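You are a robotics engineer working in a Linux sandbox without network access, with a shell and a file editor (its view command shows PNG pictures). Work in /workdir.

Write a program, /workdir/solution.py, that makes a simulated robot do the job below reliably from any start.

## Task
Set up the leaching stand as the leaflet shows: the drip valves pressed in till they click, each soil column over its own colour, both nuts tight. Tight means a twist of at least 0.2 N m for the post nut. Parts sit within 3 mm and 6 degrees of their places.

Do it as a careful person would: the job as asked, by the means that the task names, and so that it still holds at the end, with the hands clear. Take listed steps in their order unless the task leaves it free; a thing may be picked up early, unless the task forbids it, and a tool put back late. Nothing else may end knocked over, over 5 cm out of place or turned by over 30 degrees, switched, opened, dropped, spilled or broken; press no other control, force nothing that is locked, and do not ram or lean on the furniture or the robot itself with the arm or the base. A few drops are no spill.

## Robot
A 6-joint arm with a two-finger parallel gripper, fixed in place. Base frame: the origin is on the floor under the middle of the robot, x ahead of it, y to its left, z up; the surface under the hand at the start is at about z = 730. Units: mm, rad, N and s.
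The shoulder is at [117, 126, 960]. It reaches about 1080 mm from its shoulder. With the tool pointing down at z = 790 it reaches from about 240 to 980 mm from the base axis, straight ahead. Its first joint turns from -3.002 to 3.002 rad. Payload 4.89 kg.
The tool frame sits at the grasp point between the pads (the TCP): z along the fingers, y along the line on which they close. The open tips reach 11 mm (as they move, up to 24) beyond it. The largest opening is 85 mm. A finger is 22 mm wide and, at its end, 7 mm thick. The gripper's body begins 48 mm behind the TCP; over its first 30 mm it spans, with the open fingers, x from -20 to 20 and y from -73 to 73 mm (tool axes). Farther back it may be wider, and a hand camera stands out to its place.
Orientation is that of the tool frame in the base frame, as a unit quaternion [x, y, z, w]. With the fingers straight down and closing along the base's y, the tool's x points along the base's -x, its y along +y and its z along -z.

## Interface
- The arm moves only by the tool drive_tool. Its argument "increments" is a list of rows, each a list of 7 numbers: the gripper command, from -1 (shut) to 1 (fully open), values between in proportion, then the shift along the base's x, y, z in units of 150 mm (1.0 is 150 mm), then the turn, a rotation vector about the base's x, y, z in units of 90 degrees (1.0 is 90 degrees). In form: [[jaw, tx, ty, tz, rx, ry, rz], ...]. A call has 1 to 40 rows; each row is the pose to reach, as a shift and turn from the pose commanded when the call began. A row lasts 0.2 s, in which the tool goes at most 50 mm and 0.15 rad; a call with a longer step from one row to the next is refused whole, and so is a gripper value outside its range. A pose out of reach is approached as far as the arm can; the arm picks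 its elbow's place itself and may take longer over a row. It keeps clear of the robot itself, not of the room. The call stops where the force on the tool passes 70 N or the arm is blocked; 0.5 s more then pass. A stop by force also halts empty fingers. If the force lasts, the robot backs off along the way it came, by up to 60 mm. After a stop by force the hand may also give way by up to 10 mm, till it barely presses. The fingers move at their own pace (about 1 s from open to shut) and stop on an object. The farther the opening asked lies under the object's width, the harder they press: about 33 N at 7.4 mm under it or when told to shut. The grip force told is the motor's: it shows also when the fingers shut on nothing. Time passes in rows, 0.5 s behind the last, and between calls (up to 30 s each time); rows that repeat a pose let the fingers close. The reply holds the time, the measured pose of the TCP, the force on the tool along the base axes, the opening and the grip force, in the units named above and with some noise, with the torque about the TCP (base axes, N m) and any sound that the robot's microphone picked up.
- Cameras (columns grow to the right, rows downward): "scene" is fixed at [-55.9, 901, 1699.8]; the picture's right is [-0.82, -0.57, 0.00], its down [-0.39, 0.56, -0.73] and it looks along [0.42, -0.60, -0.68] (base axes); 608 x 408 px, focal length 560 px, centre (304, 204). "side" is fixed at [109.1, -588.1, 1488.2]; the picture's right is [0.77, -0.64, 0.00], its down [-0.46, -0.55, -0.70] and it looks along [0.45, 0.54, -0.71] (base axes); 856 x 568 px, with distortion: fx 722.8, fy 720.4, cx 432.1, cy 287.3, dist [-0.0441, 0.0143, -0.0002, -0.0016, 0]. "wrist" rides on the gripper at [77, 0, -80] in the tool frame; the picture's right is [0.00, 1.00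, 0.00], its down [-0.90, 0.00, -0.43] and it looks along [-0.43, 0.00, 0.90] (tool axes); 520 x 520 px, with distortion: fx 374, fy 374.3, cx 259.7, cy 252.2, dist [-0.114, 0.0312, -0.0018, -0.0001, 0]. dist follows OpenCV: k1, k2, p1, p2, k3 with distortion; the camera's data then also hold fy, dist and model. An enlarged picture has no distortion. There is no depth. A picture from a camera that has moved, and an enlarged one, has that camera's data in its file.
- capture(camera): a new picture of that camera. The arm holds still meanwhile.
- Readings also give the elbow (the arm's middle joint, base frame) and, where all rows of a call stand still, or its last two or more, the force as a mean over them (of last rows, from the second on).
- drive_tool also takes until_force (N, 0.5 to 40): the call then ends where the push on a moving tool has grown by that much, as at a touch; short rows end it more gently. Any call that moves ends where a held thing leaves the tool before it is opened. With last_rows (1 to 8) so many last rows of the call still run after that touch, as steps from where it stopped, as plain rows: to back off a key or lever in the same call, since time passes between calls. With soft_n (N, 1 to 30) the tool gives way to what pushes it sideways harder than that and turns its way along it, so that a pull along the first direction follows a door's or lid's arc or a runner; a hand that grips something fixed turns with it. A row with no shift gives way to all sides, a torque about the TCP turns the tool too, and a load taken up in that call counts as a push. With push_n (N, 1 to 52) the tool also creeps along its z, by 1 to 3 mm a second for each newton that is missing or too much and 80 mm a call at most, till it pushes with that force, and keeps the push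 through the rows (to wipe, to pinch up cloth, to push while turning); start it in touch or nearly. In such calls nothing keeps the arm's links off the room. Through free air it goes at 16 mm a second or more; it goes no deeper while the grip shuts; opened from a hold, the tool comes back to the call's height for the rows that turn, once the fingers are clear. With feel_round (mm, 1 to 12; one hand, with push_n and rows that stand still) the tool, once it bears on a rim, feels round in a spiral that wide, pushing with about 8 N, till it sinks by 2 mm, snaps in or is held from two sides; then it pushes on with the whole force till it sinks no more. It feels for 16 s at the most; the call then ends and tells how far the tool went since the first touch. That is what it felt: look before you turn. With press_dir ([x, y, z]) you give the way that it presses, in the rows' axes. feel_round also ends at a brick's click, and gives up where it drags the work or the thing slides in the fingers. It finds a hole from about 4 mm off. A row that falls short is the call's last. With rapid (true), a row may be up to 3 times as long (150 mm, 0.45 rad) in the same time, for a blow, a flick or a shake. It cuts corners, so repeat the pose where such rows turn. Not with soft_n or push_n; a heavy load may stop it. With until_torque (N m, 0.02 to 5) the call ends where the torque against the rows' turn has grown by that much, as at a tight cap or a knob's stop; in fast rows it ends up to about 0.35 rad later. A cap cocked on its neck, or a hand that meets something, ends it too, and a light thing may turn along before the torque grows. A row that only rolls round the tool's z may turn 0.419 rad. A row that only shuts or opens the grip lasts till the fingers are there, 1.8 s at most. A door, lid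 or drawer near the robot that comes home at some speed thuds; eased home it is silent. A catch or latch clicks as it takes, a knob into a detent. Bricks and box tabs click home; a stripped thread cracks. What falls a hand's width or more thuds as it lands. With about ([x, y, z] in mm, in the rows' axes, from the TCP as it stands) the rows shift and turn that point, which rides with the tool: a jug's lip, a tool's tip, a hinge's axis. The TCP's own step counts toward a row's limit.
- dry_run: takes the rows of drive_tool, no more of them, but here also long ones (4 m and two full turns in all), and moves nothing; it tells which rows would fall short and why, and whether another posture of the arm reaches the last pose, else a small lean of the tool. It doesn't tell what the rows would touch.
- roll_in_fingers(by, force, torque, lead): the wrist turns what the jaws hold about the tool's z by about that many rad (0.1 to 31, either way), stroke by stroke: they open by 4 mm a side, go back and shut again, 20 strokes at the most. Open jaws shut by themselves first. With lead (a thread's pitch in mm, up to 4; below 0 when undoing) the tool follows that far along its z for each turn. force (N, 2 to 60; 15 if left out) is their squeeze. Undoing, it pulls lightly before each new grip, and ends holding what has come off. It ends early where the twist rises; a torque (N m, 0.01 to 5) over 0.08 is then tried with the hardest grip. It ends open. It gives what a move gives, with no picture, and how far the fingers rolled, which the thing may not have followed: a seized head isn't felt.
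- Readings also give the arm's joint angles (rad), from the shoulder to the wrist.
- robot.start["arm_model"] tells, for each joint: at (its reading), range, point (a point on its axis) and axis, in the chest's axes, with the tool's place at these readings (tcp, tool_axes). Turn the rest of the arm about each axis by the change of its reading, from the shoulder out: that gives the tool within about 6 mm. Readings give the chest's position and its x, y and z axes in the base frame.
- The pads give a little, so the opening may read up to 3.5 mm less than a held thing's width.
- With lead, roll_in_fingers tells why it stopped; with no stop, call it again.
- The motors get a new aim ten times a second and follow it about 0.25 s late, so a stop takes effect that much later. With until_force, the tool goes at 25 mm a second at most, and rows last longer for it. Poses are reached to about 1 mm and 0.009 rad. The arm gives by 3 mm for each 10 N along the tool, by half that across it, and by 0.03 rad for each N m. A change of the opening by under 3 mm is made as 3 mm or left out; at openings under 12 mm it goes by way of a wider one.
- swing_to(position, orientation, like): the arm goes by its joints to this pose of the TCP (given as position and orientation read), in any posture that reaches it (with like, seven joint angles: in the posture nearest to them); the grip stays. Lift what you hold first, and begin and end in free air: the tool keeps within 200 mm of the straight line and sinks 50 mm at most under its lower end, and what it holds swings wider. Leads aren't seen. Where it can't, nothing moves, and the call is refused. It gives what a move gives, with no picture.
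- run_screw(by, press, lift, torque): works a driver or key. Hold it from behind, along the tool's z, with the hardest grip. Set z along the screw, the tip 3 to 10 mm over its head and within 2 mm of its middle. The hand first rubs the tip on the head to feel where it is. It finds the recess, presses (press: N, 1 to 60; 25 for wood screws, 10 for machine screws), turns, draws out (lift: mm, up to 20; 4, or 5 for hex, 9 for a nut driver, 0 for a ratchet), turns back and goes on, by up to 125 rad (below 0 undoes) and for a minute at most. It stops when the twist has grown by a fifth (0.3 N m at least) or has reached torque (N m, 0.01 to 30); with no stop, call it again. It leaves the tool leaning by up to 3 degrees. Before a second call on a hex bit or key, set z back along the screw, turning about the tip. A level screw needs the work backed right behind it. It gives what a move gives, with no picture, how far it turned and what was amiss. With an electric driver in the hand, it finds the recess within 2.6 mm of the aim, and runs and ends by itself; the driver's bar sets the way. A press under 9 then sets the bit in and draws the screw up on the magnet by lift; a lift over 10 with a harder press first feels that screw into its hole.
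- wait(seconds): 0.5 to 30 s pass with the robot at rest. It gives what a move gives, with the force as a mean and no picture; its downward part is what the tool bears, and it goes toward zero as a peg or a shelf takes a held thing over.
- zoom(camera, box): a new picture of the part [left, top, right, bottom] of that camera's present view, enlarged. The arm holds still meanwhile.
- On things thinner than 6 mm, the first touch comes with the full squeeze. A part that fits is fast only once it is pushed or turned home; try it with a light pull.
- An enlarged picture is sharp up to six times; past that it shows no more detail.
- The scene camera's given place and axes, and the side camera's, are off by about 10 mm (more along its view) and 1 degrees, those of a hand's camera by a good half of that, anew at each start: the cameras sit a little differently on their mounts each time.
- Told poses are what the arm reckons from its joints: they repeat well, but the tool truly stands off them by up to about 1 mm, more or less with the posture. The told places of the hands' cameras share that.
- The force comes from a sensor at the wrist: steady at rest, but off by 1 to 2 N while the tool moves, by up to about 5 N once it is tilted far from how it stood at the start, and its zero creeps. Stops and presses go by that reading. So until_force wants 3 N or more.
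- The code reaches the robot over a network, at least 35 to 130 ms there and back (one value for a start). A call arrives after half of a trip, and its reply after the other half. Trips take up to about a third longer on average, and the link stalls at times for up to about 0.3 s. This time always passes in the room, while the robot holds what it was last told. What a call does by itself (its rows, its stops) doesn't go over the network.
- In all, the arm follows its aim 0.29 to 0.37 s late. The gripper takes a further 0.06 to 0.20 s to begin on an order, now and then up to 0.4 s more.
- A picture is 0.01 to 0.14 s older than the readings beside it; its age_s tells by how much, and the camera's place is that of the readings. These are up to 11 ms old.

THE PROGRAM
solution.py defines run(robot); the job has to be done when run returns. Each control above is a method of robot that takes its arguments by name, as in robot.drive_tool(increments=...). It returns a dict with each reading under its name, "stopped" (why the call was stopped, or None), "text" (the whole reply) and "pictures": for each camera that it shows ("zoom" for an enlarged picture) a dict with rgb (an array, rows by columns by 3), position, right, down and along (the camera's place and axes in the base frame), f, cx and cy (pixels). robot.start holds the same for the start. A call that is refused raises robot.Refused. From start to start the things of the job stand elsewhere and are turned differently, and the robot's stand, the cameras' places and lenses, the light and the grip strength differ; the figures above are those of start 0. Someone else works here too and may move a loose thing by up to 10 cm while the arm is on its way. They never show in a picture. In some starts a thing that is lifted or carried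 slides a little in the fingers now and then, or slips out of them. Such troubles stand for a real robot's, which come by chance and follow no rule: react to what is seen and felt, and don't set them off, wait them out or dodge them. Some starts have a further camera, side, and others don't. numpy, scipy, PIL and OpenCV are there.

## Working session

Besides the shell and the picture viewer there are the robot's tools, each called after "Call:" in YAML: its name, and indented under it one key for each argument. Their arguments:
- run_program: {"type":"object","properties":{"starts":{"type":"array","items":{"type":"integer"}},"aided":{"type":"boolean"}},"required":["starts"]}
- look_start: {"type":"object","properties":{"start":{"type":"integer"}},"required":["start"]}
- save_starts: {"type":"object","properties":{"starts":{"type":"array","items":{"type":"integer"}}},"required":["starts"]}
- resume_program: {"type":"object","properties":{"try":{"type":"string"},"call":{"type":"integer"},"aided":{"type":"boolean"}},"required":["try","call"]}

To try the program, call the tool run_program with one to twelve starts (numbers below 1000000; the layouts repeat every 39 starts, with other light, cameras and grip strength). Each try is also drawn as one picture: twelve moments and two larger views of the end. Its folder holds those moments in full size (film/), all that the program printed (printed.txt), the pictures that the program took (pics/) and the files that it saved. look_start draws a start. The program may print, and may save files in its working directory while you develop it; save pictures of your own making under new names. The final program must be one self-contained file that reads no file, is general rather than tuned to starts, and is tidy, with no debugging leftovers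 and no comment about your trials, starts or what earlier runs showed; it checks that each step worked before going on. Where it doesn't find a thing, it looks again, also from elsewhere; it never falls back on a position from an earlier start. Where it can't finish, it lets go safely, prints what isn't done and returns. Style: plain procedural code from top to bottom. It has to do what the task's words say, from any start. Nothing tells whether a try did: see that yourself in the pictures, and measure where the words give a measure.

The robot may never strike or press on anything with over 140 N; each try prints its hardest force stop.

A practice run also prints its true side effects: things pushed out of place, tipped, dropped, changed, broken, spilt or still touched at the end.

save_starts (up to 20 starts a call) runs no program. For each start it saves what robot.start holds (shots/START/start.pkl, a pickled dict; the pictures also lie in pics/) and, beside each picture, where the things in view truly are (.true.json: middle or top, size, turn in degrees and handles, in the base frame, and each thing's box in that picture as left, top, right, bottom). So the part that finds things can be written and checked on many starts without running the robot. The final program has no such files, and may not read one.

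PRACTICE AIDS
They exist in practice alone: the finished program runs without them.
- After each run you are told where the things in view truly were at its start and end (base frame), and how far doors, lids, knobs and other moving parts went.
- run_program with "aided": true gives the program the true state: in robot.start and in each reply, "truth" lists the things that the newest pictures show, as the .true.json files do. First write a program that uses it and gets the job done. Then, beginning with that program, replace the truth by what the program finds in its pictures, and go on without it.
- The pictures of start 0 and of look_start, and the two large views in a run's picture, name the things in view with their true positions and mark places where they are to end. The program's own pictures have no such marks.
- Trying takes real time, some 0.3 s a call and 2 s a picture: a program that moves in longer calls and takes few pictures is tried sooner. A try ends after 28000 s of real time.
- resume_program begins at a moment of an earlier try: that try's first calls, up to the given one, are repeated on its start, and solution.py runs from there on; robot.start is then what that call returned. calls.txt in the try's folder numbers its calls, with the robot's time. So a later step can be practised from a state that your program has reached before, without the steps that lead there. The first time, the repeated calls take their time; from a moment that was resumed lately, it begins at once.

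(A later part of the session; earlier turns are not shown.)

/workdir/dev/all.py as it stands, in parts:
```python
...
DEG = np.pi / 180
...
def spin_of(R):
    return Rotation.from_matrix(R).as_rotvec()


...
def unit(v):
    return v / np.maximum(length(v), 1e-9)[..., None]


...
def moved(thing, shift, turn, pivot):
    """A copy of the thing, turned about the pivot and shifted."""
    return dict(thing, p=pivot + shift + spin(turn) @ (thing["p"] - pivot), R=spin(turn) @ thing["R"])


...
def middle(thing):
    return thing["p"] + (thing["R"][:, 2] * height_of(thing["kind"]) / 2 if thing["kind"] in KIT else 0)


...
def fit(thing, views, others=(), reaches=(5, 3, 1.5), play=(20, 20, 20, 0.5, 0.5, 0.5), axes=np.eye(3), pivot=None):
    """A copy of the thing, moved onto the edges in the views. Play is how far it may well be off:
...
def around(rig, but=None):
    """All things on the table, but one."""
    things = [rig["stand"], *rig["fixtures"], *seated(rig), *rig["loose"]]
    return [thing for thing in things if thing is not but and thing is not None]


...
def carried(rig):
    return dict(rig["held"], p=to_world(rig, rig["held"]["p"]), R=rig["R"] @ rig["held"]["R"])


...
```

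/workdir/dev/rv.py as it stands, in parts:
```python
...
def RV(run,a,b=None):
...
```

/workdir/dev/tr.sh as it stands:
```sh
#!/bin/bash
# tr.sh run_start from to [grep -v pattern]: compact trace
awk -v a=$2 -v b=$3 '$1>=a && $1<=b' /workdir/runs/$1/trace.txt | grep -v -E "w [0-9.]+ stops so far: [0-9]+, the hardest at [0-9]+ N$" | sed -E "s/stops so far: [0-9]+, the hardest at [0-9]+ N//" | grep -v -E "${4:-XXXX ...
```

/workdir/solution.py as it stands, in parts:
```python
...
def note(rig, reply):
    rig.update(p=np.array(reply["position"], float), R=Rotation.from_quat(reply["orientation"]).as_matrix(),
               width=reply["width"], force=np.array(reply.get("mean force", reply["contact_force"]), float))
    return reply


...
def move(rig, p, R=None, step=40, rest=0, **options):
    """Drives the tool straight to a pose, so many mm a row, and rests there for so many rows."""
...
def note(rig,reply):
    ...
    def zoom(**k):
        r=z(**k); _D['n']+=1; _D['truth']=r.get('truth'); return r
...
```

```bash
cd /workdir; dev/tr.sh 030_start46 470 900 | cut -c1-170 | head -170
```

```text
471 . [575.3 299.4 757.4] F [.4 .4 .8] w 7.6 stop
471 lower short 7.6 [575.4 299.9 749.8]
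473 shift_aside -> True
473 fit_one valve
481 confirm <valve [592.9 294. 740] ax[95 -31 -1] m0.68 s0.68>
481 pick valve {c1.7 p[606. 289.7 759.3] tilt30 o38}
485 fit valve d [-.4 0 0] rot [0 0 -.4] s0.07
487 search_near [572.9 300.5 740.1]
501 fit rail mat d [.6 2.1 0] rot [0 0 -.3] s0.54
501 confirm LOST <valve [592.9 294. 740] ax[95 -31 -1] m0.68 s0.68>
501 new <valve [579.2 211.2 739.1] ax[24 -97 4] m0.61 s0.61>
501 missing {} cpu 1
501 pick -> False
501 fit_one valve
508 confirm <valve [410.9 -53.8 747.1] ax[-87 49 1] m0.65 s0.65>
508 make_room valve 
508 shift_aside valve 
508 pick valve {c2.2 p[390.5 -42.5 764.2] tilt0 o35}
517 pick -> True
517 put_down 
521 load d [-.2 0 -.2] rot .0 s0.50 T-
523 . [524.1 436.9 764.2] F [.7 .7 .3] w 15.5 stop
525 . [524.2 436.9 764.2] F [.3 .5 .4] w 15.5 stop
525 lower short 7.5 [524.1 436.8 756.7]
527 shift_aside -> True
527 fit_one valve
534 confirm <valve [521.8 413.6 747.9] ax[12 99 -1] m0.65 s0.65>
534 pick valve {c1.7 p[523.4 427.4 767.2] tilt30 o38}
541 pick -> True
546 load d [.9 0 .2] rot 1.7 s0.61 T-
546 insert {c1.9 p[510.3 175.2 837.4] tilt58 o34}
548 load d [0 0 0] rot -.0 s0.62 T-
551 . [510.1 175. 843.2] F [-1.8 -.7 -1.3] w 19.5 stop
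553 . [510.3 175.3 839.1] F [-1.8 -.1 -1.] w 19.5 stop
555 . [510.3 175.3 838.8] F [-2.1 -.2 -.2] w 19.5 stop
555 lower short 4.4 [510.1 175.2 834.4]
556 load d [-.2 0 -.2] rot -.0 s0.64 T-
556 insert -> True
558 finish_seat valve 27.5
558 press_valve 27.5
564 . [494.9 163. 869.2] F [0 .7 .6] w .0 stop
572 . [494.4 163.1 863.7] F [.8 -.2 8.9] w .0 heard: snap
572 before (array([494.7, 162.7, 867.7]), array([-.9, -.1, 15.1])) None
574 press_valve -> True
582 seat valve 27.5 [0 -.3 -.1] tilt .8 s0.57 T-
582 fit_one valve
588 confirm <valve [657.5 -4.8 739.9] ax[-82 -58 0] m0.66 s0.66 T[-.5 -.2 .1]>
588 make_room valve 
588 shift_aside valve 
588 pick valve {c1.6 p[672.2 5.6 756.9] tilt0 o26}
597 pick -> True
597 put_down 
601 load d [.5 0 .9] rot -.1 s0.60 T[.3 -.2 -.1]
606 . [519.1 394.1 765.8] F [.1 .3 .3] w 7.6 stop
608 . [519.1 394.1 765.8] F [.3 .3 .3] w 7.6 stop
608 lower short 7.6 [519. 395. 758.2]
610 shift_aside -> True
610 fit_one valve
617 confirm <valve [521.4 412.4 747.7] ax[11 99 -1] m0.65 s0.65 T[-.4 -.4 .3]>
617 pick valve {c1.7 p[522.9 426.1 767.] tilt30 o38}
626 pick -> True
631 load d [-.1 0 -.5] rot 1.1 s0.60 T[-.6 .1 -.7]
631 insert {c1.8 p[462. 202.5 837.5] tilt58 o34}
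636 load d [.3 0 .3] rot .0 s0.62 T[-.1 .2 -.1]
641 . [462.3 202.9 845.4] F [-1.5 -.5 -2.2] w 19.1 stop
643 . [462.1 202.9 841.] F [-1.7 -.9 -1.6] w 19.1 stop
645 . [462.1 203. 841.1] F [-1.6 -1.1 -.5] w 19.1 stop
645 lower short 6.8 [462.6 203. 834.3]
646 . [461.9 205.2 839.8] F [-2. -1.4 6.8] w 19.1 the tool went since the first touch: [-.6, 1.8, -.9]
647 . [461.9 205.1 839.9] F [-2.3 -3.7 .7] w 19.1 stop
649 . [461.9 205. 840] F [-1.8 -1.7 .2] w 19.1 stop
649 lower short 5.7 [461.9 205.2 834.3]
649 insert -> False
650 relocate_stand 
663 fit stand d [-1.4 .9 0] rot [0 0 -1.8] s0.31
666 load d [.5 0 -4.3] rot 2.5 s0.46 T[-4.5 -2.4 -6.9]
666 put_down 
670 . [534.1 422.1 776.5] F [-1.5 -.5 -.1] w 19.5 stop
672 . [534.1 422.1 776.5] F [-1.5 -.6 -.2] w 19.5 stop
672 lower short 46.5 [533.8 422. 730]
674 fit_one valve
681 confirm LOST <valve [521.3 412.3 765.6] ax[3 3 100] m0.65 s0.46>
681 search_near [520.7 411.7 744.6]
693 fit rail mat d [-.4 -2.7 0] rot [0 0 -.1] s0.39
693 new <valve [547.1 424.6 747.5] ax[96 27 3] m0.69 s0.69 T[-.1 -.6 .5]>
693 missing {} cpu 1
693 fit_one valve
699 confirm <valve [547.1 424.4 747.6] ax[96 27 -1] m0.67 s0.67 T[-.1 -.4 .4]>
699 pick valve {c2.7 p[563.5 429. 765.3] tilt45 o38}
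707 pick -> True
712 load d [.1 0 1.3] rot -1.2 s0.64 T[0 1.1 .2]
712 insert {c3.0 p[596.3 120.5 842.1] tilt43 o34}
717 load d [-.3 0 -.3] rot .0 s0.66 T[.7 1. .8]
717 insert -> False
718 relocate_stand 
732 fit stand d [-1. .9 0] rot [0 0 0] s0.33
735 load d [.2 0 .2] rot .0 s0.66 T[.3 .4 .6]
735 insert {c2.9 p[595.3 121.4 842.1] tilt43 o34}
740 load d [.3 0 .3] rot .0 s0.66 T[.4 .4 .9]
740 insert -> False
745 load d [-.1 0 0] rot -.1 s0.65 T[.9 .7 .9]
745 insert {c2.9 p[595.3 121.4 842.5] tilt43 o34}
749 load d [-.2 0 -.2] rot .0 s0.66 T[.3 1.6 0]
749 insert -> False
750 relocate_stand 
764 fit stand d [-3.8 2.4 0] rot [0 0 0] s0.35
767 load d [0 0 0] rot .0 s0.67 T[.6 1.1 .2]
767 insert {c2.9 p[591.5 123.8 842.2] tilt43 o34}
771 load d [.1 0 0] rot .2 s0.69 T[.4 .4 .5]
771 insert -> False
772 put_down 
777 load d [.6 0 1.4] rot -.0 s0.63 T[.2 .3 -1.1]
782 . [524.1 432.1 768.1] F [.5 -1.6 .2] w 19.1 stop
784 . [524.1 432.2 768.1] F [.4 -2.1 .2] w 19.1 stop
784 lower short 9.0 [524.5 432.6 759.1]
786 fit_one valve
794 confirm <valve [522.2 413.3 747.7] ax[11 99 0] m0.72 s0.72 T[-.2 -.3 .3]>
794 pick valve {c1.7 p[523.7 427. 767.] tilt30 o38}
803 pick -> True
808 load d [.1 0 -.1] rot .7 s0.61 T[0 .4 -1.1]
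808 insert {c1.8 p[457.4 208.4 838.1] tilt59 o34}
813 load d [-.2 0 -.2] rot .0 s0.63 T[-.4 .1 -.7]
818 . [457.8 207.5 849.8] F [-1.4 -.5 -.3] w 19.1 stop
820 . [458. 207.8 849.8] F [-1.1 -.6 0] w 19.1 stop
820 lower short 14.6 [457.4 207.7 835.2]
821 . [458.3 208. 849.6] F [-1.4 -.4 7.1] w 19.1 the tool went since the first touch: [.4, .2, -.3]
822 . [458.5 208.2 849.6] F [-1.3 -.6 .2] w 19.1 stop
824 . [459.2 207.9 849.8] F [-1.7 -.2 -.3] w 19.1 stop
824 lower short 14.6 [458.3 208. 835.2]
824 insert -> False
825 relocate_stand 
838 fit stand d [-5.6 3.6 0] rot [0 0 0] s0.54
841 load d [0 0 0] rot .0 s0.61 T[-.1 -.4 -.2]
841 insert {c1.8 p[451.6 211.8 838.2] tilt59 o34}
844 load d [-.2 0 -.2] rot .0 s0.63 T[-.3 -.5 -.2]
849 . [451. 211.7 847.5] F [-1.6 -.4 -1.] w 19.1 stop
851 . [451.1 211.8 844.1] F [-1.9 -.3 .3] w 19.1 stop
853 . [451. 211.5 843.1] F [-1.6 -.7 -2.1] w 19.1 stop
855 . [451. 211.9 838.8] F [-1.7 -.7 -1.8] w 19.1 stop
857 . [451. 211.9 839.] F [-1.8 -1. -.7] w 19.1 stop
857 lower short 3.8 [451.4 211.9 835.2]
858 load d [0 0 0] rot -.0 s0.60 T[-.4 -.6 -.7]
858 insert -> True
860 finish_seat valve 82.5
860 press_valve 82.5
864 . [437.4 201. 869.1] F [.8 .1 -.3] w .0 stop
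871 . [436.3 200.5 864.3] F [.6 -.1 7.2] w .0 heard: snap
871 before (array([436.7, 200.2, 867.7]), array([-1.3, .8, 12.7])) None
874 press_valve -> True
882 seat valve 82.5 [-.5 0 -.1] tilt .1 s0.56 T[-.3 -.5 .2]
882 fit_one valve
888 confirm <valve [578.7 211.1 740.2] ax[25 -97 0] m0.59 s0.59>
888 make_room valve 
888 shift_aside valve 
888 pick valve {c0.6 p[578.8 210.7 757.3] tilt0 o38}
898 pick -> True
898 put_down 
```

```bash
cd /workdir; cat dev/th.sh; head -30 dev/x_thread.py; cat > dev/x_rel.py <<'EOF'

def shot(rig,name,target):
    for cam in ('scene','side'):
        try:
            c=rig['robot'].capture(camera=cam)['pictures'][cam]
        except Exception: continue
        d=target-np.array(c['position']); z=d@c['along']; u=c['cx']+c['f']*(d@c['right'])/z; v=c['cy']+c['f']*(d@c['down'])/z
        r=rig['robot'].zoom(camera=cam,box=[int(u-50),int(v-34),int(u+50),int(v+34)])
        cv2.imwrite('x_%s_%s.png'%(name,cam),r['pictures']['zoom']['rgb'][:,:,::-1])
def run(robot):
    rig={'robot':robot,'opening':0}
    note(rig,robot.start)
    T=np.array([562.9,27.6,825])
    shot(rig,'a',T)
    for k,o in enumerate((22,25,34)):
        rig['opening']=o
        r=move(rig,rig['p'],rest=3); print(o,rig['p'],rig['force'],rig['width'],'heard' in r['text'])
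        shot(rig,'b%d'%k,T)
        r=robot.zoom(camera='wrist',box=[130,200,390,460]); cv2.imwrite('x_b%d_wrist.png'%k,r['pictures']['zoom']['rgb'][:,:,::-1])
EOF
cat src/*.py dev/x_rel.py > solution.py
```

```text
/workdir/dev/tr.sh $1 0 1100 'insert  |stop$|lower short [56]\.' | cut -c1-90 | sed -E 's/^[0-9]+ //;s/load d \[[^]]*\] rot//; s/ s0.*//; s/.*since the first.*/FEEL/' | tr '\n' ';' | sed 's/=====*/\n==/g' | cut -c1-500
def fit_one(rig,kind):
    guess=[p for p in rig['loose'] if p['kind']==kind][0]; part=confirm(rig,guess,close_views(rig,guess,160)); plan=plan_for(rig,part); pick(rig,part,plan['grasp'])
    true=dict(rig['stand'])
    for dx,dy,yaw in ((0,0,0),(0,1.2,0.5),(1.5,0,0),(1.2,-1,0.5),(-1.2,1,-0.5),(0,0,0.7),(-1,-1.5,-0.3),(0,2,0)):
        rig['stand']=moved(true,true['R']@(dx,dy,0),yaw*DEG*Z,true['p']); _P('=========',dx,dy,yaw)
        release=bring(rig,seats_for(rig,rig['held'])); insert(rig,release)
        if not lift(rig,SEATS[kind][1]+5): break
    raise RuntimeError('dev stop')
```

Call:
resume_program:
  try: "030_start42"
  call: 679
  aided: true

```text
start 42: the program ran to its end; ended at 1300 s after 22 calls; force stops 0; side effects: none; picture: runs/031_start42/film.png
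truly, at the start (base frame, mm): leaching stand middle [643.0, 12.0, 807.0], turned 169.0 degrees; collecting vial middle [650.0, 219.0, 765.0], turned 11.0 degrees; collecting vial middle [458.0, 200.0, 744.0], turned 95.0 degrees; collecting vial middle [702.0, 221.0, 765.0], turned -70.0 degrees; collecting vial middle [576.0, 182.0, 765.0], turned 80.0 degrees; valve bar middle [644.0, 322.0, 751.0], turned 6.0 degrees; guide bar middle [637.0, 392.0, 750.0], turned 6.0 degrees; red soil column middle [739.0, -173.0, 772.0], turned -74.0 degrees; reservoir cup middle [777.0, -463.0, 747.0], turned 177.0 degrees; yellow soil column middle [790.0, -197.0, 779.0], turned -114.0 degrees; reservoir cup middle [657.0, -300.0, 758.0], turned -163.0 degrees; green soil column middle [604.0, -189.0, 779.0], turned 18.0 degrees; reservoir cup middle [589.0, -414.0, 758.0], turned -163.0 degrees; blue soil column middle [645.0, -381.0, 779.0], turned -165.0 degrees; reservoir cup middle [704.0, -400.0, 758.0], turned -49.0 degrees; drip valve middle [522.0, -303.0, 748.0], turned 6.0 degrees
truly, at the end (base frame, mm): leaching stand middle [643.0, 12.0, 807.0], turned 169.0 degrees; collecting vial middle [562.0, 27.0, 766.0], turned -21.0 degrees; collecting vial middle [616.0, 17.0, 766.0], turned 158.0 degrees; collecting vial middle [671.0, 7.0, 766.0], turned -31.0 degrees; valve bar middle [643.0, 12.0, 808.0], turned -11.0 degrees; guide bar middle [637.0, 392.0, 750.0], turned 6.0 degrees; red soil column middle [739.0, -173.0, 772.0], turned -74.0 degrees; reservoir cup middle [657.0, -300.0, 758.0], turned -163.0 degrees; green soil column middle [604.0, -189.0, 779.0], turned 18.0 degrees; reservoir cup middle [589.0, -414.0, 758.0], turned -163.0 degrees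; blue soil column middle [645.0, -381.0, 779.0], turned -165.0 degrees; reservoir cup middle [704.0, -400.0, 758.0], turned -49.0 degrees; drip valve middle [616.0, 17.0, 819.0], turned 83.0 degrees; drip valve middle [561.0, 30.0, 832.0], turned 83.0 degrees; post nut middle [557.0, -243.0, 746.0], turned 50.0 degrees; post nut middle [575.0, -321.0, 746.0], turned 156.0 degrees
22 [569.7  47.3 839. ] [1.37 0.55 5.01] 22.0 False
25 [569.7  47.4 839. ] [1.4  0.67 4.44] 25.3 False
34 [569.7  47.4 839. ] [1.39 0.68 4.41] 34.1 False
```

```bash
cd /workdir; ls runs/031_start42/; python -c "
import cv2,numpy as np
d='runs/031_start42/'
ims=[cv2.resize(cv2.imread(d+f),(600,408)) for f in ('x_a_scene.png','x_b2_scene.png','x_a_side.png','x_b2_side.png')]
w=[cv2.resize(cv2.imread(d+'x_b%d_wrist.png'%k),(400,400)) for k in range(3)]
cv2.imwrite('pics/m.png',np.vstack([np.hstack(ims[:2]),np.hstack(ims[2:]),np.hstack(w)]))"
```

```text
calls.txt
film
film.png
pics
printed.txt
solution.py
x_a_scene.png
x_a_side.png
x_b0_scene.png
x_b0_side.png
x_b0_wrist.png
x_b1_scene.png
x_b1_side.png
x_b1_wrist.png
x_b2_scene.png
x_b2_side.png
x_b2_wrist.png
```

View /workdir/pics/m.png

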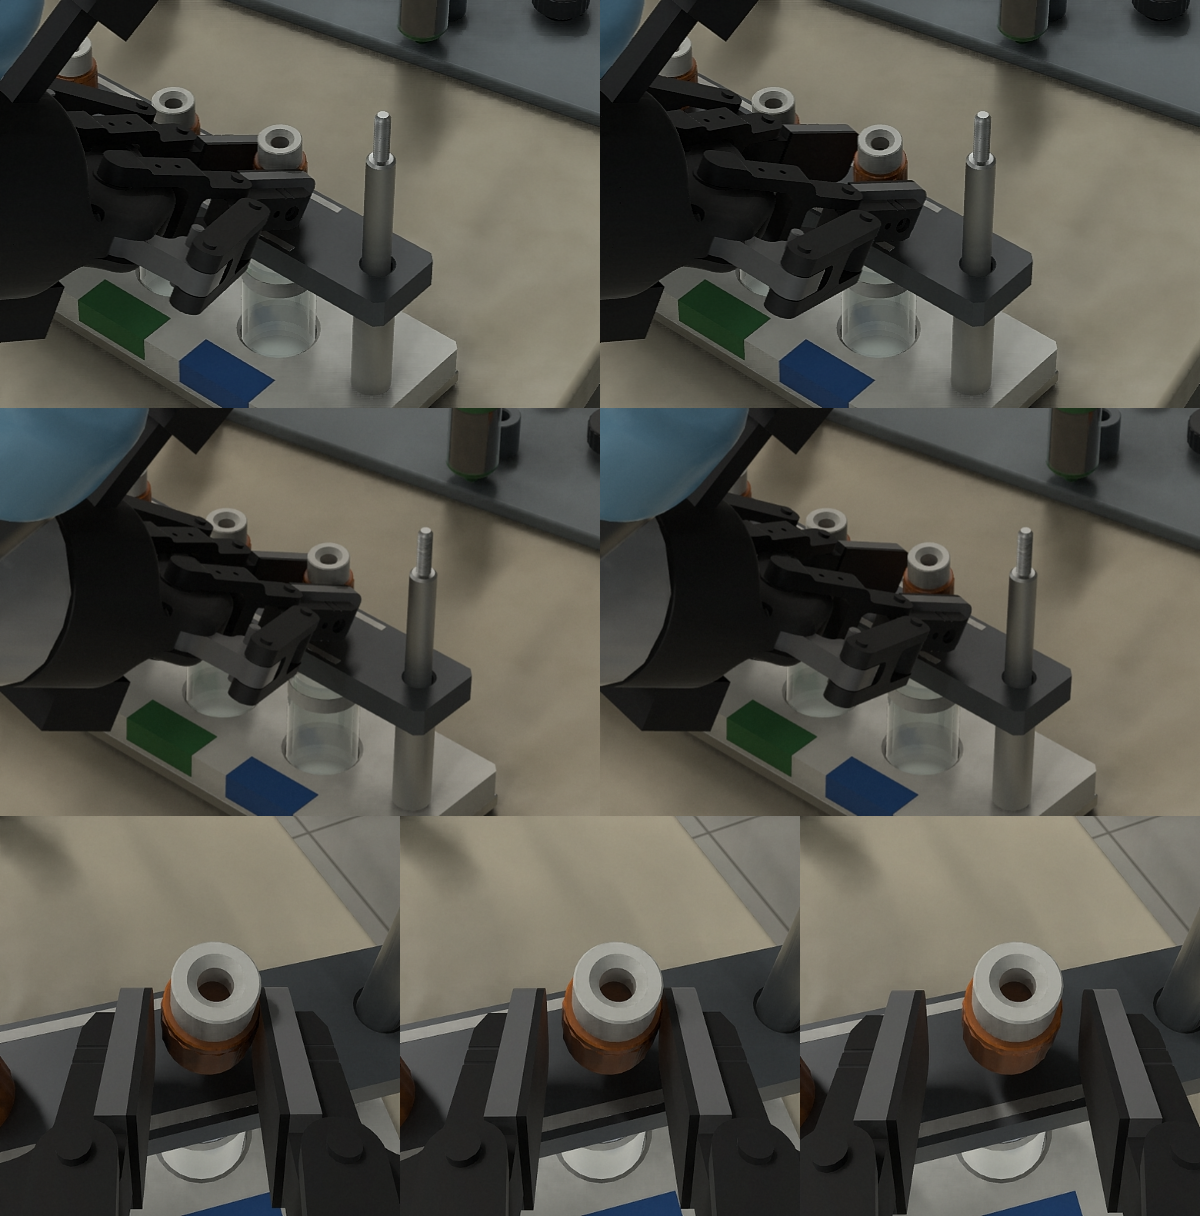

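```bash
cd /workdir; cat src/c_fit.py; cat dev/rv.py; cat dev/t23.py
```

```text
# ---------------------------------------------------------------- outlines and their fit to pictures

def crossings(shape, starts, rays, grow):
    """How far along rays, given in the shape's axes, they enter and leave each piece; one that misses leaves first."""
    start, ray = starts[:, None, :], rays[:, None, :] + 1e-7
    rods, boxes = shape["rods"], shape["boxes"]
    off = start[..., :2] - rods[:, :2]
    a = (ray[..., :2] ** 2).sum(-1)
    b = (off * ray[..., :2]).sum(-1)
    root = np.sqrt(np.maximum(b * b - a * ((off ** 2).sum(-1) - (rods[:, 2] + grow) ** 2), 0))
    bottom = (rods[:, 3] - grow - start[..., 2]) / ray[..., 2]
    top = (rods[:, 4] + grow - start[..., 2]) / ray[..., 2]
    enter = np.maximum((-b - root) / a, np.minimum(bottom, top))
    leave = np.minimum((-b + root) / a, np.maximum(bottom, top))
    if not len(boxes):
        return enter, leave
    low, high = (boxes[..., 0] - grow - start) / ray, (boxes[..., 1] + grow - start) / ray
    return np.hstack([enter, np.minimum(low, high).max(-1)]), np.hstack([leave, np.maximum(low, high).min(-1)])


def blocked(shape, points, eye, grow):
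    """Which points, given in the shape's axes, the shape hides from the eye."""
    enter, leave = crossings(shape, points, eye - points, grow)
    return (np.maximum(enter, 0) < np.minimum(leave, 1)).any(1)


def outline(thing, eye, others=()):
    """Points and tangents of the edges of a thing that can be seen from the eye."""
    shape, near = thing["shape"], to_local(thing, eye)
    flanks = shape["flanks"]
    towards = near[:2] - flanks[:, :2]
    angle = np.arctan2(towards[:, 1], towards[:, 0])
    angle += flanks[:, 4] * np.arccos(np.minimum(1, flanks[:, 3] / np.maximum(length(towards), 1e-6)))
    sides = flanks[:, :3] + flanks[:, 3:4] * np.column_stack([np.cos(angle), np.sin(angle), 0 * angle])
    points = np.vstack([shape["points"], sides])
    tangents = np.vstack([shape["tangents"], np.tile(Z, (len(sides), 1))])
    seen = ~blocked(shape, points + np.outer(np.arange(len(points)) < shape["sunk"], 4 * Z), near, -0.12)
    points, tangents = to_world(thing, points[seen]), tangents[seen] @ thing["R"].T
    for other in others:
        seen = ~blocked(other["shape"], to_local(other, points), to_local(other, eye), other.get("veil", 0.6))
        points, tangents = points[seen], tangents[seen]
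    return points, tangents


def project(view, points):
    """Pixels and depths of points."""
    local = (points - view["eye"]) @ view["axes"]
    depth = np.maximum(local[..., 2], 1.0)
    return local[..., :2] * (view["f"] / depth)[..., None] + view["centre"], depth


def in_picture(view, pixels, border=3):
    height, width = view["rgb"].shape[:2]
    return ((pixels >= border) & (pixels <= (width - 1 - border, height - 1 - border))).all(-1)


def aim_of(view, z):
    """The point at height z that the middle of the picture shows."""
    ray = view["axes"] @ np.r_[np.array(view["rgb"].shape[1::-1]) / 2 - view["centre"], view["f"]]
    return view["eye"] + ray * (z - view["eye"][2]) / ray[2]


def sample(image, pixels):
    pixels = np.asarray(pixels, np.float32)
    flat = pixels.reshape(len(pixels), -1, 2)
    values = cv2.remap(image, flat, None, cv2.INTER_LINEAR, borderMode=cv2.BORDER_REPLICATE)
    return values.reshape(pixels.shape[:-1] + image.shape[2:])


def mount_camera(view, error):
    """Sets the view's true place from the told one and the mount's error (shift and turn, camera axes)."""
    view["eye"] = view["told_eye"] + view["told_axes"] @ error[:3]
    view["axes"] = view["told_axes"] @ spin(error[3:])


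def make_view(picture, error):
    """A picture with its camera; its tones are log brightness, red against green and yellow against blue."""
    u, _, vt = np.linalg.svd(np.column_stack([picture["right"], picture["down"], picture["along"]]))
    view = {"rgb": picture["rgb"], "f": picture["f"], "centre": np.array([picture["cx"], picture["cy"]]),
            "told_eye": np.array(picture["position"], float), "told_axes": u @ vt, "veils": []}
    mount_camera(view, error)
    logs = np.log(cv2.GaussianBlur(view["rgb"].astype(np.float32), (0, 0), 0.8) + 14)
    view["tones"] = logs @ np.array([[0.33, 0.8, 0.5], [0.34, -0.8, 0.5], [0.33, 0, -1.0]], np.float32)
    steps = length(view["tones"][::4, 2:] - view["tones"][::4, :-2]) / 2
    view["grain"] = max(0.002, float(np.median(steps)))
    return view


def edges_near(view, points, tangents, reach):
    """Scans the picture across an outline, so many mm to either side. Gives the scanned points, the direction
    in space that is across the outline, and the offsets (mm) and strengths (0 to 1) of the edges met."""
    pixels, depth = project(view, points)
    along = project(view, points + tangents)[0] - pixels
    scale = view["f"] / depth
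    weight = np.minimum(length(along) / scale, 1)
    keep = in_picture(view, pixels) & (weight > 0.1)
    if "unexplained" in view and keep.any():
        keep &= sample(view["unexplained"], pixels) > 0
    if keep.sum() < 4:
        return None
    points, pixels, along, scale, weight = points[keep], pixels[keep], unit(along[keep]), scale[keep], weight[keep]
    normal = along[:, ::-1] * (1, -1)
    stride = max(1.0, reach * np.median(scale) / 16)
    half = int(reach * np.median(scale) / stride) + 3
    line = pixels[:, None] + (np.arange(-half, half + 1) * stride)[:, None] * normal[:, None]
    spread = max(1.2, 0.4 * np.median(scale))
    lanes = [sample(view["tones"], line + k * spread * along[:, None]) for k in (-1, 0, 1)]
    profile = sum(lanes) / 3
    across = length(profile[:, 2:] - profile[:, :-2]) / 2
    lengthwise = length(lanes[2] - lanes[0])[:, 2:-2] / (2 * spread) * stride
    before, here, after = across[:, :-2], across[:, 1:-1], across[:, 2:]
    clean = np.maximum(here - 1.5 * np.maximum(lengthwise - view["grain"], 0) - 0.8 * view["grain"], 0)
    strength = ((here > before) & (here >= after)) * clean / (clean + 2 * view["grain"])
    fine = np.clip(0.5 * (before - after) / np.minimum(before - 2 * here + after, -1e-9), -0.5, 0.5)
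    offsets = (np.arange(2 - half, half - 1) + fine) * (stride / scale)[:, None]
    slope = (pixels - view["centre"]) / view["f"]
    direction = np.column_stack([normal, -(normal * slope).sum(1)]) @ view["axes"].T
    return {"points": points, "direction": direction, "offsets": offsets, "strength": strength,
            "weight": weight, "pixel": 1 / scale}


def scan(thing, views, others, reach):
    """The edges near the thing's outline, for each view that shows it."""
    found = []
    for view in views:
        edges = edges_near(view, *outline(thing, view["eye"], list(others) + view["veils"]), reach)
        if edges is not None:
            found.append((view, edges))
    return found


def match(edges, moved, tolerance):
    """For each outline point, once moved across by so much: its best edge's offset, and how well that agrees."""
    width = np.hypot(tolerance, 0.7 * edges["pixel"])[:, None]
    merit = edges["strength"] * np.exp(-0.5 * ((edges["offsets"] - moved[:, None]) / width) ** 2)
    rows, best = np.arange(len(merit)), merit.argmax(1)
    return edges["offsets"][rows, best], merit[rows, best]


def solve_step(scans, slopes, reach, stiffness, strayed):
    """The change of the unknowns that best lays the outlines on edges; slopes tell how each moves the points."""
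    change = np.zeros(len(stiffness))
    for tolerance in reach * np.array([0.6, 0.45, 0.33, 0.25, 0.18]):
        normal, pull = np.diag(stiffness), -stiffness * strayed
        for (_, edges), slope in zip(scans, slopes):
            offset, merit = match(edges, slope @ change, tolerance)
            weight = merit * edges["weight"] / (0.3 + edges["pixel"] ** 2 + tolerance ** 2)
            normal = normal + slope.T @ (slope * weight[:, None])
            pull = pull + slope.T @ (weight * offset)
        change = np.linalg.solve(normal, pull)
    return change


def rigid_slopes(edges, pivot, axes):
    direction = edges["direction"]
    return np.hstack([direction @ axes, np.cross(edges["points"] - pivot, direction) @ axes])


def in_sight(thing, view, others):
    """The share of the thing's outline in a picture that isn't hidden."""
    shown = [in_picture(view, project(view, outline(thing, view["eye"], veils)[0])[0]).sum()
             for veils in (list(others) + view["veils"], ())]
    return shown[0] / max(shown[1], 1)


def support(thing, views, others=()):
    """How much of the thing's outline lies on edges, from 0 to 1. What is hidden counts a little against it."""
    got = 0.0
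    total = 4 + 0.2 * sum(in_picture(view, project(view, outline(thing, view["eye"])[0])[0]).sum() for view in views)
    for _, edges in scan(thing, views, others, 1.0):
        got += match(edges, 0 * edges["weight"], 0.4)[1] @ edges["weight"]
        total += 0.8 * edges["weight"].sum()
    return got / total


def fit(thing, views, others=(), reaches=(5, 3, 1.5), play=(20, 20, 20, 0.5, 0.5, 0.5), axes=np.eye(3), pivot=None):
    """A copy of the thing, moved onto the edges in the views. Play is how far it may well be off:
    shifts along, then turns about, the given axes."""
    pivot = middle(thing) if pivot is None else pivot
    strayed = np.zeros(6)
    for reach in reaches:
        scans = scan(thing, views, others, reach)
        slopes = [rigid_slopes(edges, pivot, axes) for _, edges in scans]
        change = solve_step(scans, slopes, reach, 1 / np.square(play), strayed)
        strayed += change
        thing = moved(thing, axes @ change[:3], axes @ change[3:], pivot)
        pivot = pivot + axes @ change[:3]
    return dict(thing, support=support(thing, views, others))


def calibrate(stand, error, views):
    """Fits the stand and the error of the camera's mount together, from first guesses of both."""
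    stand, error = dict(stand), error.copy()
    play = np.array([30, 30, 0.01, 1e-4, 1e-4, 0.3, 6, 6, 6, 0.012, 0.012, 0.012])
    for reach in (18, 14, 10, 7, 4, 2.5, 1.5, 1.2):
        scans = scan(stand, views, (), reach)
        slopes = [np.hstack([rigid_slopes(edges, stand["p"], np.eye(3)),
                             -rigid_slopes(edges, view["eye"], view["axes"])]) for view, edges in scans]
        change = solve_step(scans, slopes, reach, 1 / play ** 2, np.r_[np.zeros(6), error])
        stand["p"], stand["R"] = stand["p"] + change[:3], spin(change[5] * Z) @ stand["R"]
        error += change[6:]
        for view in views:
            mount_camera(view, error)
    stand["support"] = support(stand, views)
    return stand, error


from lib import *
def unstrip(o):
    if isinstance(o,dict):
        d={k:unstrip(v) if k!='shape' else v for k,v in o.items()}
        if d.get('kind') in SHAPES: d['shape']=SHAPES[d['kind']]
        if 'taken_at' in d and 'width' not in d: d['width']=grip_width(d['kind'])
        return d
    if isinstance(o,list): return [unstrip(v) for v in o]
    return o
def RV(run,a,b=None):
    "views of a run between two call numbers, each with rig and truth"
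    out=[]
    for f in sorted(glob.glob(f'/workdir/runs/{run}/v*.pkl')):
        n=int(os.path.basename(f)[1:-4])
        if a<=n<=(b or a):
            d=unstrip(pickle.load(open(f,'rb'))); v=d['view']; A=v['told_axes']
            w=make_view(dict(rgb=cv2.imdecode(v['rgb'],1),f=v['f'],cx=v['centre'][0],cy=v['centre'][1],position=v['told_eye'],right=A[:,0],down=A[:,1],along=A[:,2]),d['rig']['error'])
            out.append(dict(w,veils=v['veils'],white=v['white'],rig=d['rig'],truth=d['truth'],n=n))
    return out
def show(views,cols=4,s=0.6,marks=True):
    ims=[]
    for v in views:
        r=v['rig']; T=around(r)+([carried(r)] if r['held'] else []) if marks else []
        im=overlay(v,T,s,T); cv2.putText(im,str(v['n']),(3,15),0,.5,(0,255,255)); ims.append(im)
    tile(ims,min(cols,len(ims)))
if __name__=='__main__':
    V=[]
    for a in sys.argv[1:]:
        if 'start' in a: run=a
        else: V+=RV(run,*map(int,a.split('-')))
    show(V,int(os.environ.get('C',4)),float(os.environ.get('S',.6)),os.environ.get('M','1')=='1')
def RG(run,n):
    "the last saved state of a run at or before call n"
    f=[f for f in sorted(glob.glob(f'/workdir/runs/{run}/rig*.pkl')) if int(os.path.basename(f)[3:-4])<=n][-1]
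    return unstrip(pickle.load(open(f,'rb')))
from rv import *
# replay of in-hand looks against truth
E={}
for run in sorted(glob.glob('/workdir/runs/%s_start*'%sys.argv[1])):
    name=os.path.basename(run); held=None; key=None
    L=[int(l.split()[0]) for l in open(run+'/trace.txt') if 'load d' in l]
    nb=0
    for n in L:
        v=RV(name,n)[0]; r=v['rig']; k=tuple(r['held']['taken_at'][0])
        if 'bar' in r['held']['kind']:
            nb+=1
            if nb>8: continue
        if k==key: r['held']=held
        key=k; c0=carried(r); c=fit_load(r,v); held=r['held']=between_pads(r,c); c=carried(r)
        T=v['truth']; T=T['things'] if isinstance(T,dict) else T or []
        e=[np.array(t['centre'])-middle(c) for t in T if t['name'].endswith(c['kind'])]
        e=min(e+[99*Z],key=length); d=(middle(c)-middle(c0))@r['R']; rot=length(np.cross(c['R'][:,2],c0['R'][:,2]))/DEG
        if length(e)<25: E.setdefault(c['kind'],[]).append(length(e))
        if 1.8<length(e)<25 or length(d)>1.5 or rot>2: print(name,n,c['kind'],'d',d.round(1),'rot %.1f s%.2f'%(rot,c['support']),'err',(e@r['R']).round(1) if length(e)<25 else '-')
for k,e in E.items(): print(k,len(e),np.percentile(e,[50,90,100]))
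```

```bash
cd /workdir/dev; cat > t24.py <<'EOF'
from rv import *
np.set_printoptions(precision=2,suppress=True,linewidth=200)
run=sys.argv[1]
for n in map(int,sys.argv[2:]):
    v=RV(run,n)[0]; r=v['rig']; c=carried(r); things=around(r)
    sight=unit(middle(c)-v['eye'])
    out=[]
    for dz in range(-4,11,2):
        best=None
        for turn in (-.15,0,.15):
            g=moved(c,-dz*sight,turn*r['R'][:,1],middle(c))
            A=np.column_stack([np.cross(r['R'][:,1],sight),r['R'][:,1],sight])
            f=fit(g,[v],things,(3,1.5,1),(3,2,0.01,0.003,0.15,0.003),A)
            if best is None or f['support']>best['support']: best=f
        rot=spin_of(best['R']@c['R'].T)@r['R'][:,1]/DEG
        out.append('%d:%.2f/%.0f'%(dz,best['support'],rot))
    f=fit(c,[v],things,(4,2.5,1.5,1,1,1),(3,2,10,0.003,0.15,0.003),A)
    print(n,' '.join(out),'| free',(middle(f)-middle(c))@A,'%.1f'%(spin_of(f['R']@c['R'].T)@r['R'][:,1]/DEG),'%.2f'%f['support'])
EOF
python t24.py 030_start42 526 531 542 617 619 646 651 664 667 679; python t24.py 030_start46 546 548 556 631 636 666 712 717 808 813 841 844 858; M=0 C=3 S=0.9 python rv.py 030_start42 617 646 664
```

```text
526 -4:0.54/-1 -2:0.62/-0 0:0.67/1 2:0.66/1 4:0.60/2 6:0.54/2 8:0.52/6 10:0.50/8 | free [-0.82 -0.13 -0.76] 0.8 0.68
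531 -4:0.57/-3 -2:0.64/-1 0:0.69/0 2:0.67/1 4:0.61/1 6:0.53/1 8:0.48/2 10:0.48/8 | free [ 0.28  0.07 -0.34] 0.2 0.69
542 -4:0.57/-3 -2:0.66/-1 0:0.70/-0 2:0.68/0 4:0.62/1 6:0.54/1 8:0.50/6 10:0.45/9 | free [-0.02 -0.08 -0.33] 0.0 0.70
617 -4:0.62/-1 -2:0.67/-0 0:0.70/1 2:0.68/1 4:0.61/2 6:0.54/2 8:0.48/3 10:0.48/9 | free [ 0.14  0.31 -0.42] 0.9 0.70
619 -4:0.60/-2 -2:0.67/-0 0:0.71/0 2:0.68/1 4:0.61/1 6:0.55/2 8:0.50/2 10:0.49/8 | free [-0.2   0.24 -0.2 ] 0.3 0.71
646 -4:0.59/-3 -2:0.64/-1 0:0.66/-0 2:0.65/0 4:0.60/1 6:0.53/1 8:0.46/1 10:0.45/12 | free [ 0.5   0.14 -0.21] -0.2 0.66
651 -4:0.58/-4 -2:0.63/-2 0:0.67/-0 2:0.67/0 4:0.61/1 6:0.54/1 8:0.47/1 10:0.49/8 | free [-0.41  0.4  -0.72] -0.2 0.68
664 -4:0.52/-7 -2:0.60/-6 0:0.65/-5 2:0.68/-4 4:0.65/-3 6:0.60/-2 8:0.52/-2 10:0.47/-1 | free [-0.02  0.35  1.57] 2.2 0.49
667 -4:0.50/-2 -2:0.52/-3 0:0.61/-3 2:0.66/-2 4:0.69/0 6:0.66/1 8:0.60/1 10:0.53/2 | free [ 0.51  0.15 -3.69] -0.1 0.69
679 -4:0.51/-7 -2:0.53/-3 0:0.61/-1 2:0.66/0 4:0.70/2 6:0.66/2 8:0.59/3 10:0.53/3 | free [ 0.42  0.19 -3.93] 1.6 0.70
546 -4:0.53/1 -2:0.58/1 0:0.61/2 2:0.57/2 4:0.53/3 6:0.49/3 8:0.44/3 10:0.40/11 | free [0.72 0.45 0.57] 1.6 0.61
548 -4:0.54/-1 -2:0.60/-1 0:0.62/-0 2:0.60/0 4:0.53/1 6:0.47/1 8:0.43/1 10:0.41/8 | free [-0.14  0.4   0.43] -0.2 0.62
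556 -4:0.54/-1 -2:0.60/-1 0:0.64/-0 2:0.61/0 4:0.55/0 6:0.49/1 8:0.44/1 10:0.41/1 | free [-0.41  0.58  0.16] -0.4 0.64
631 -4:0.51/1 -2:0.57/1 0:0.60/2 2:0.59/2 4:0.54/2 6:0.48/3 8:0.46/3 10:0.43/3 | free [-0.28  0.24  0.13] 1.6 0.60
636 -4:0.53/-0 -2:0.59/-0 0:0.62/0 2:0.58/1 4:0.52/1 6:0.46/2 8:0.42/2 10:0.42/8 | free [0.51 0.23 0.28] 0.4 0.62
666 -4:0.57/13 -2:0.56/13 0:0.48/11 2:0.44/13 4:0.42/12 6:0.35/8 8:0.37/8 10:0.39/9 | free [ 0.43 -0.61 13.05] 8.0 0.45
712 -4:0.64/-1 -2:0.61/5 0:0.57/8 2:0.52/11 4:0.47/11 6:0.48/-8 8:0.49/-6 10:0.51/-3 | free [0.62 0.23 3.1 ] -0.2 0.61
717 -4:0.64/-1 -2:0.66/0 0:0.60/8 2:0.58/11 4:0.49/13 6:0.48/0 8:0.50/-0 10:0.46/-0 | free [-0.53  0.36  1.86] 1.1 0.63
808 -4:0.52/0 -2:0.57/1 0:0.61/1 2:0.59/1 4:0.54/2 6:0.49/2 8:0.46/2 10:0.43/3 | free [ 0.04  0.5  -0.37] 1.1 0.60
813 -4:0.54/-1 -2:0.61/-0 0:0.63/0 2:0.58/1 4:0.51/1 6:0.45/1 8:0.44/2 10:0.40/2 | free [-0.35  0.42  0.47] 0.0 0.63
841 -4:0.52/-1 -2:0.58/-0 0:0.61/0 2:0.59/1 4:0.55/1 6:0.51/1 8:0.48/2 10:0.46/2 | free [ 0.04 -0.09  0.2 ] 0.1 0.61
844 -4:0.53/-1 -2:0.60/-0 0:0.63/0 2:0.61/1 4:0.55/1 6:0.49/1 8:0.44/2 10:0.43/2 | free [-0.21  0.22  0.11] 0.1 0.63
858 -4:0.51/-1 -2:0.57/-1 0:0.60/-0 2:0.58/0 4:0.52/1 6:0.46/1 8:0.44/2 10:0.43/1 | free [-0.02  0.34 -0.22] -0.2 0.60
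```

View /workdir/pics/m.png

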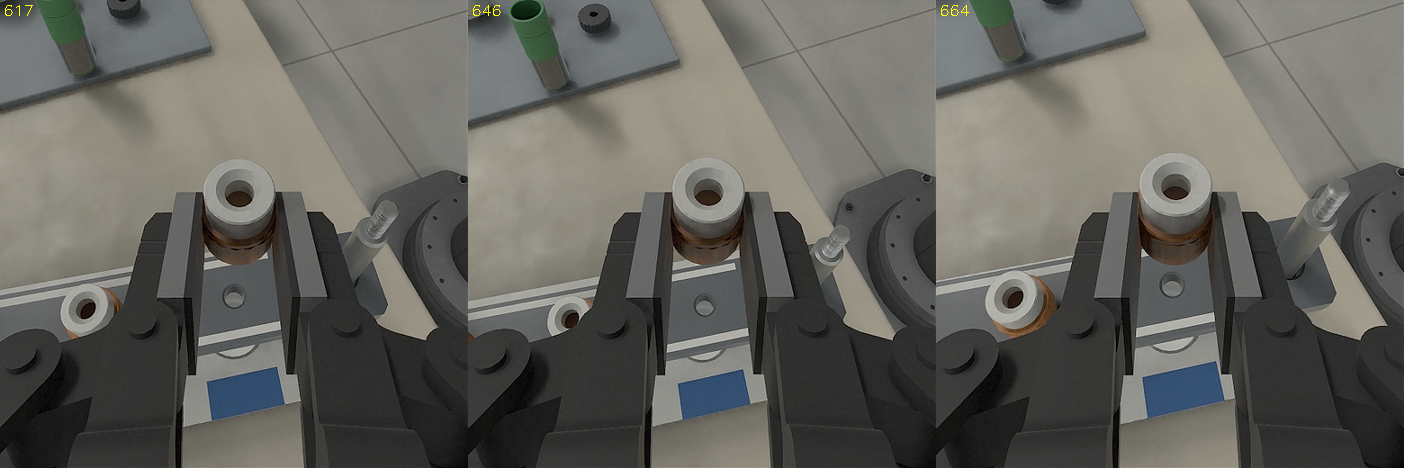

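```bash
cd /workdir; python - <<'EOF'
import glob,re
for f in sorted(glob.glob('runs/02[01]_start*/trace.txt')+glob.glob('runs/030_start*/trace.txt')):
    L=open(f).read().split('\n'); kind=None; out=None
    for i,l in enumerate(L):
        if 'fit_one' in l: kind=l.split('fit_one')[1].strip()
        if kind!='valve': continue
        m=re.search(r'insert +\{c\S+ p\[(.*?)\] tilt(\d+)',l)
        if m:
            if out: print(out)
            z0=float(m.group(1).split()[2]); out=f[5:16]+' t'+m.group(2)+':'; mode='i'
        m=re.search(r'\. \[(.*?)\] F',l)
        if m and out and mode=='i': out+=' %s%.1f'%('F' if 'first touch' in l else '',float(m.group(1).split()[2])-z0)
        if 'insert ->' in l: out+=l.split('->')[1]; mode=''
        if 'press_valve  ' in l: mode='p'
        if m and out and mode=='p': out+=' | %.1f'%(float(m.group(1).split()[2])-864); mode=''
    print(out)
EOF
```

```text
None
021_start14 t44: 1.4 0.9 0.9 True | 10.9
021_start14 t59: 3.1 0.8 0.3 0.0 True
021_start14 t58: 1.2 0.8 -0.3 True | 5.2
021_start14 t45: 1.5 0.7 0.5 True | 10.4
021_start14 t45: 3.0 -1.5 True | 4.1
021_start16 t44: 1.9 1.4 1.3 True | 11.3
021_start16 t44: 9.1 8.9 F0.3 0.2 0.1 True | 5.2
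021_start16 t44: 0.6 -1.0 True | 5.3
021_start16 t44: 3.5 0.7 -0.8 True | 5.5
None
021_start21 t45: True | 4.4
021_start21 t44: 4.1 4.0 F-2.0 True | 5.1
021_start21 t44: 5.2 2.8 0.5 True | 5.8
021_start21 t44: 0.9 1.0 True | 3.5
021_start21 t42: 1.9 1.1 1.2 True | 11.2
021_start22 t44: 3.5 0.4 True | 5.7
021_start22 t59: 3.7 1.3 0.8 0.8 True | 11.7
021_start22 t45: -0.4 True | 5.5
021_start22 t57: 1.7 0.3 True | 5.5
021_start5/ t56: 4.3 4.1 F-4.4 True | 5.8
021_start5/ t59: 1.6 1.0 0.9 True | 11.5
021_start5/ t44: -0.6 True | 5.0
021_start5/ t44: 0.5 -1.1 True | 5.3
021_start6/ t45: 0.6 0.5 True | 12.2
021_start6/ t45: 1.2 0.6 0.3 True
021_start6/ t60: 1.0 -0.9 True | 5.7
021_start6/ t45: -0.4 True | 5.6
021_start6/ t44: 3.3 1.5 1.1 1.3 True | 11.5
021_start9/ t44: 3.6 3.4 F-1.9 True | 4.1
021_start9/ t45: 3.5 3.4 F-3.3 True | 4.8
021_start9/ t45: 3.1 1.1 0.7 -1.1 True | 4.8
021_start9/ t44: 0.4 -0.3 True | 10.8
030_start41 t58: 4.5 0.4 0.3 True | 5.0
030_start41 t58: 6.1 5.7 4.3 0.8 0.7 True | 5.2
030_start41 t59: 5.8 4.4 0.3 0.2 True | 5.4
030_start41 t58: 3.9 -0.1 -0.2 True | 4.9
030_start42 t60: 8.1 5.7 5.2 4.5 0.3 0.3 True | 5.0
030_start42 t60: 7.6 5.0 3.4 0.1 0.0 True | 4.8
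030_start42 t59: 6.4 5.7 5.5 F-0.2 -0.2 -0.2 True | 5.1
030_start42 t59: 8.9 8.9 F4.8 4.5 4.3 False
030_start42 t59: 5.5 5.4 F2.6 2.9 2.9 False
030_start42 t63: 5.3 5.3 F1.6 1.6 1.5 True
030_start45 t58: 6.5 5.9 5.7 F-0.5 -0.5 -0.5 True | 5.3
030_start45 t59: 7.7 6.5 2.4 2.3 True | 4.8
030_start45 t57: 4.8 0.5 0.3 True | 4.5
030_start45 t58: 4.8 0.2 0.2 True | 4.5
030_start46 t56: 6.2 4.6 1.4 1.1 True | 5.3
030_start46 t58: 5.8 1.7 1.4 True | 5.2
030_start46 t58: 7.9 3.5 3.6 F2.3 2.4 2.5 False
030_start46 t43: False
030_start46 t43: False
030_start46 t43: False
030_start46 t43: False
030_start46 t59: 11.7 11.7 F11.5 11.5 11.7 False
030_start46 t59: 9.3 5.9 4.9 0.6 0.8 True | 5.1
030_start46 t57: 10.4 6.5 2.7 2.3 2.2 True | 4.8
030_start47 t58: 6.5 6.0 4.5 1.0 1.0 True | 5.4
030_start47 t59: 6.9 5.1 1.7 1.6 True | 5.1
030_start47 t59: 4.2 0.7 0.6 True | 5.0
030_start47 t58: 8.7 6.2 5.7 5.7 F0.3 0.2 0.1 True | 5.3
030_start49 t59: 6.7 5.3 2.0 1.3 1.2 True | 5.5
030_start49 t58: 6.9 5.3 1.8 1.6 True | 6.3
030_start49 t58: 10.8 2.4 2.3 True | 5.3
030_start49 t58: 7.4 5.9 1.9 1.9 True | 6.3
030_start51 t58: 6.9 6.9 F0.4 0.4 0.4 True | 5.5
030_start51 t59: 5.9 4.4 0.7 0.5 True | 5.4
030_start51 t59: 6.5 4.9 1.0 0.9 True | 5.6
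030_start51 t59: 5.0 0.3 0.3 True | 4.8
030_start62 t59: 6.4 5.1 1.3 1.1 True | 4.6
030_start62 t59: 5.4 0.8 0.7 True | 4.6
030_start62 t59: 5.9 0.2 0.3 True | 4.6
030_start62 t58: 5.3 4.3 0.9 0.5 0.4 True | 4.5
030_start63 t59: 5.8 1.9 1.1 0.9 True | 5.7
030_start63 t58: 5.4 1.1 1.1 True | 6.1
030_start63 t59: 8.0 7.8 F1.8 1.8 1.8 True | 5.8
030_start63 t58: 9.9 10.0 F0.6 0.6 0.6 True | 5.3
```

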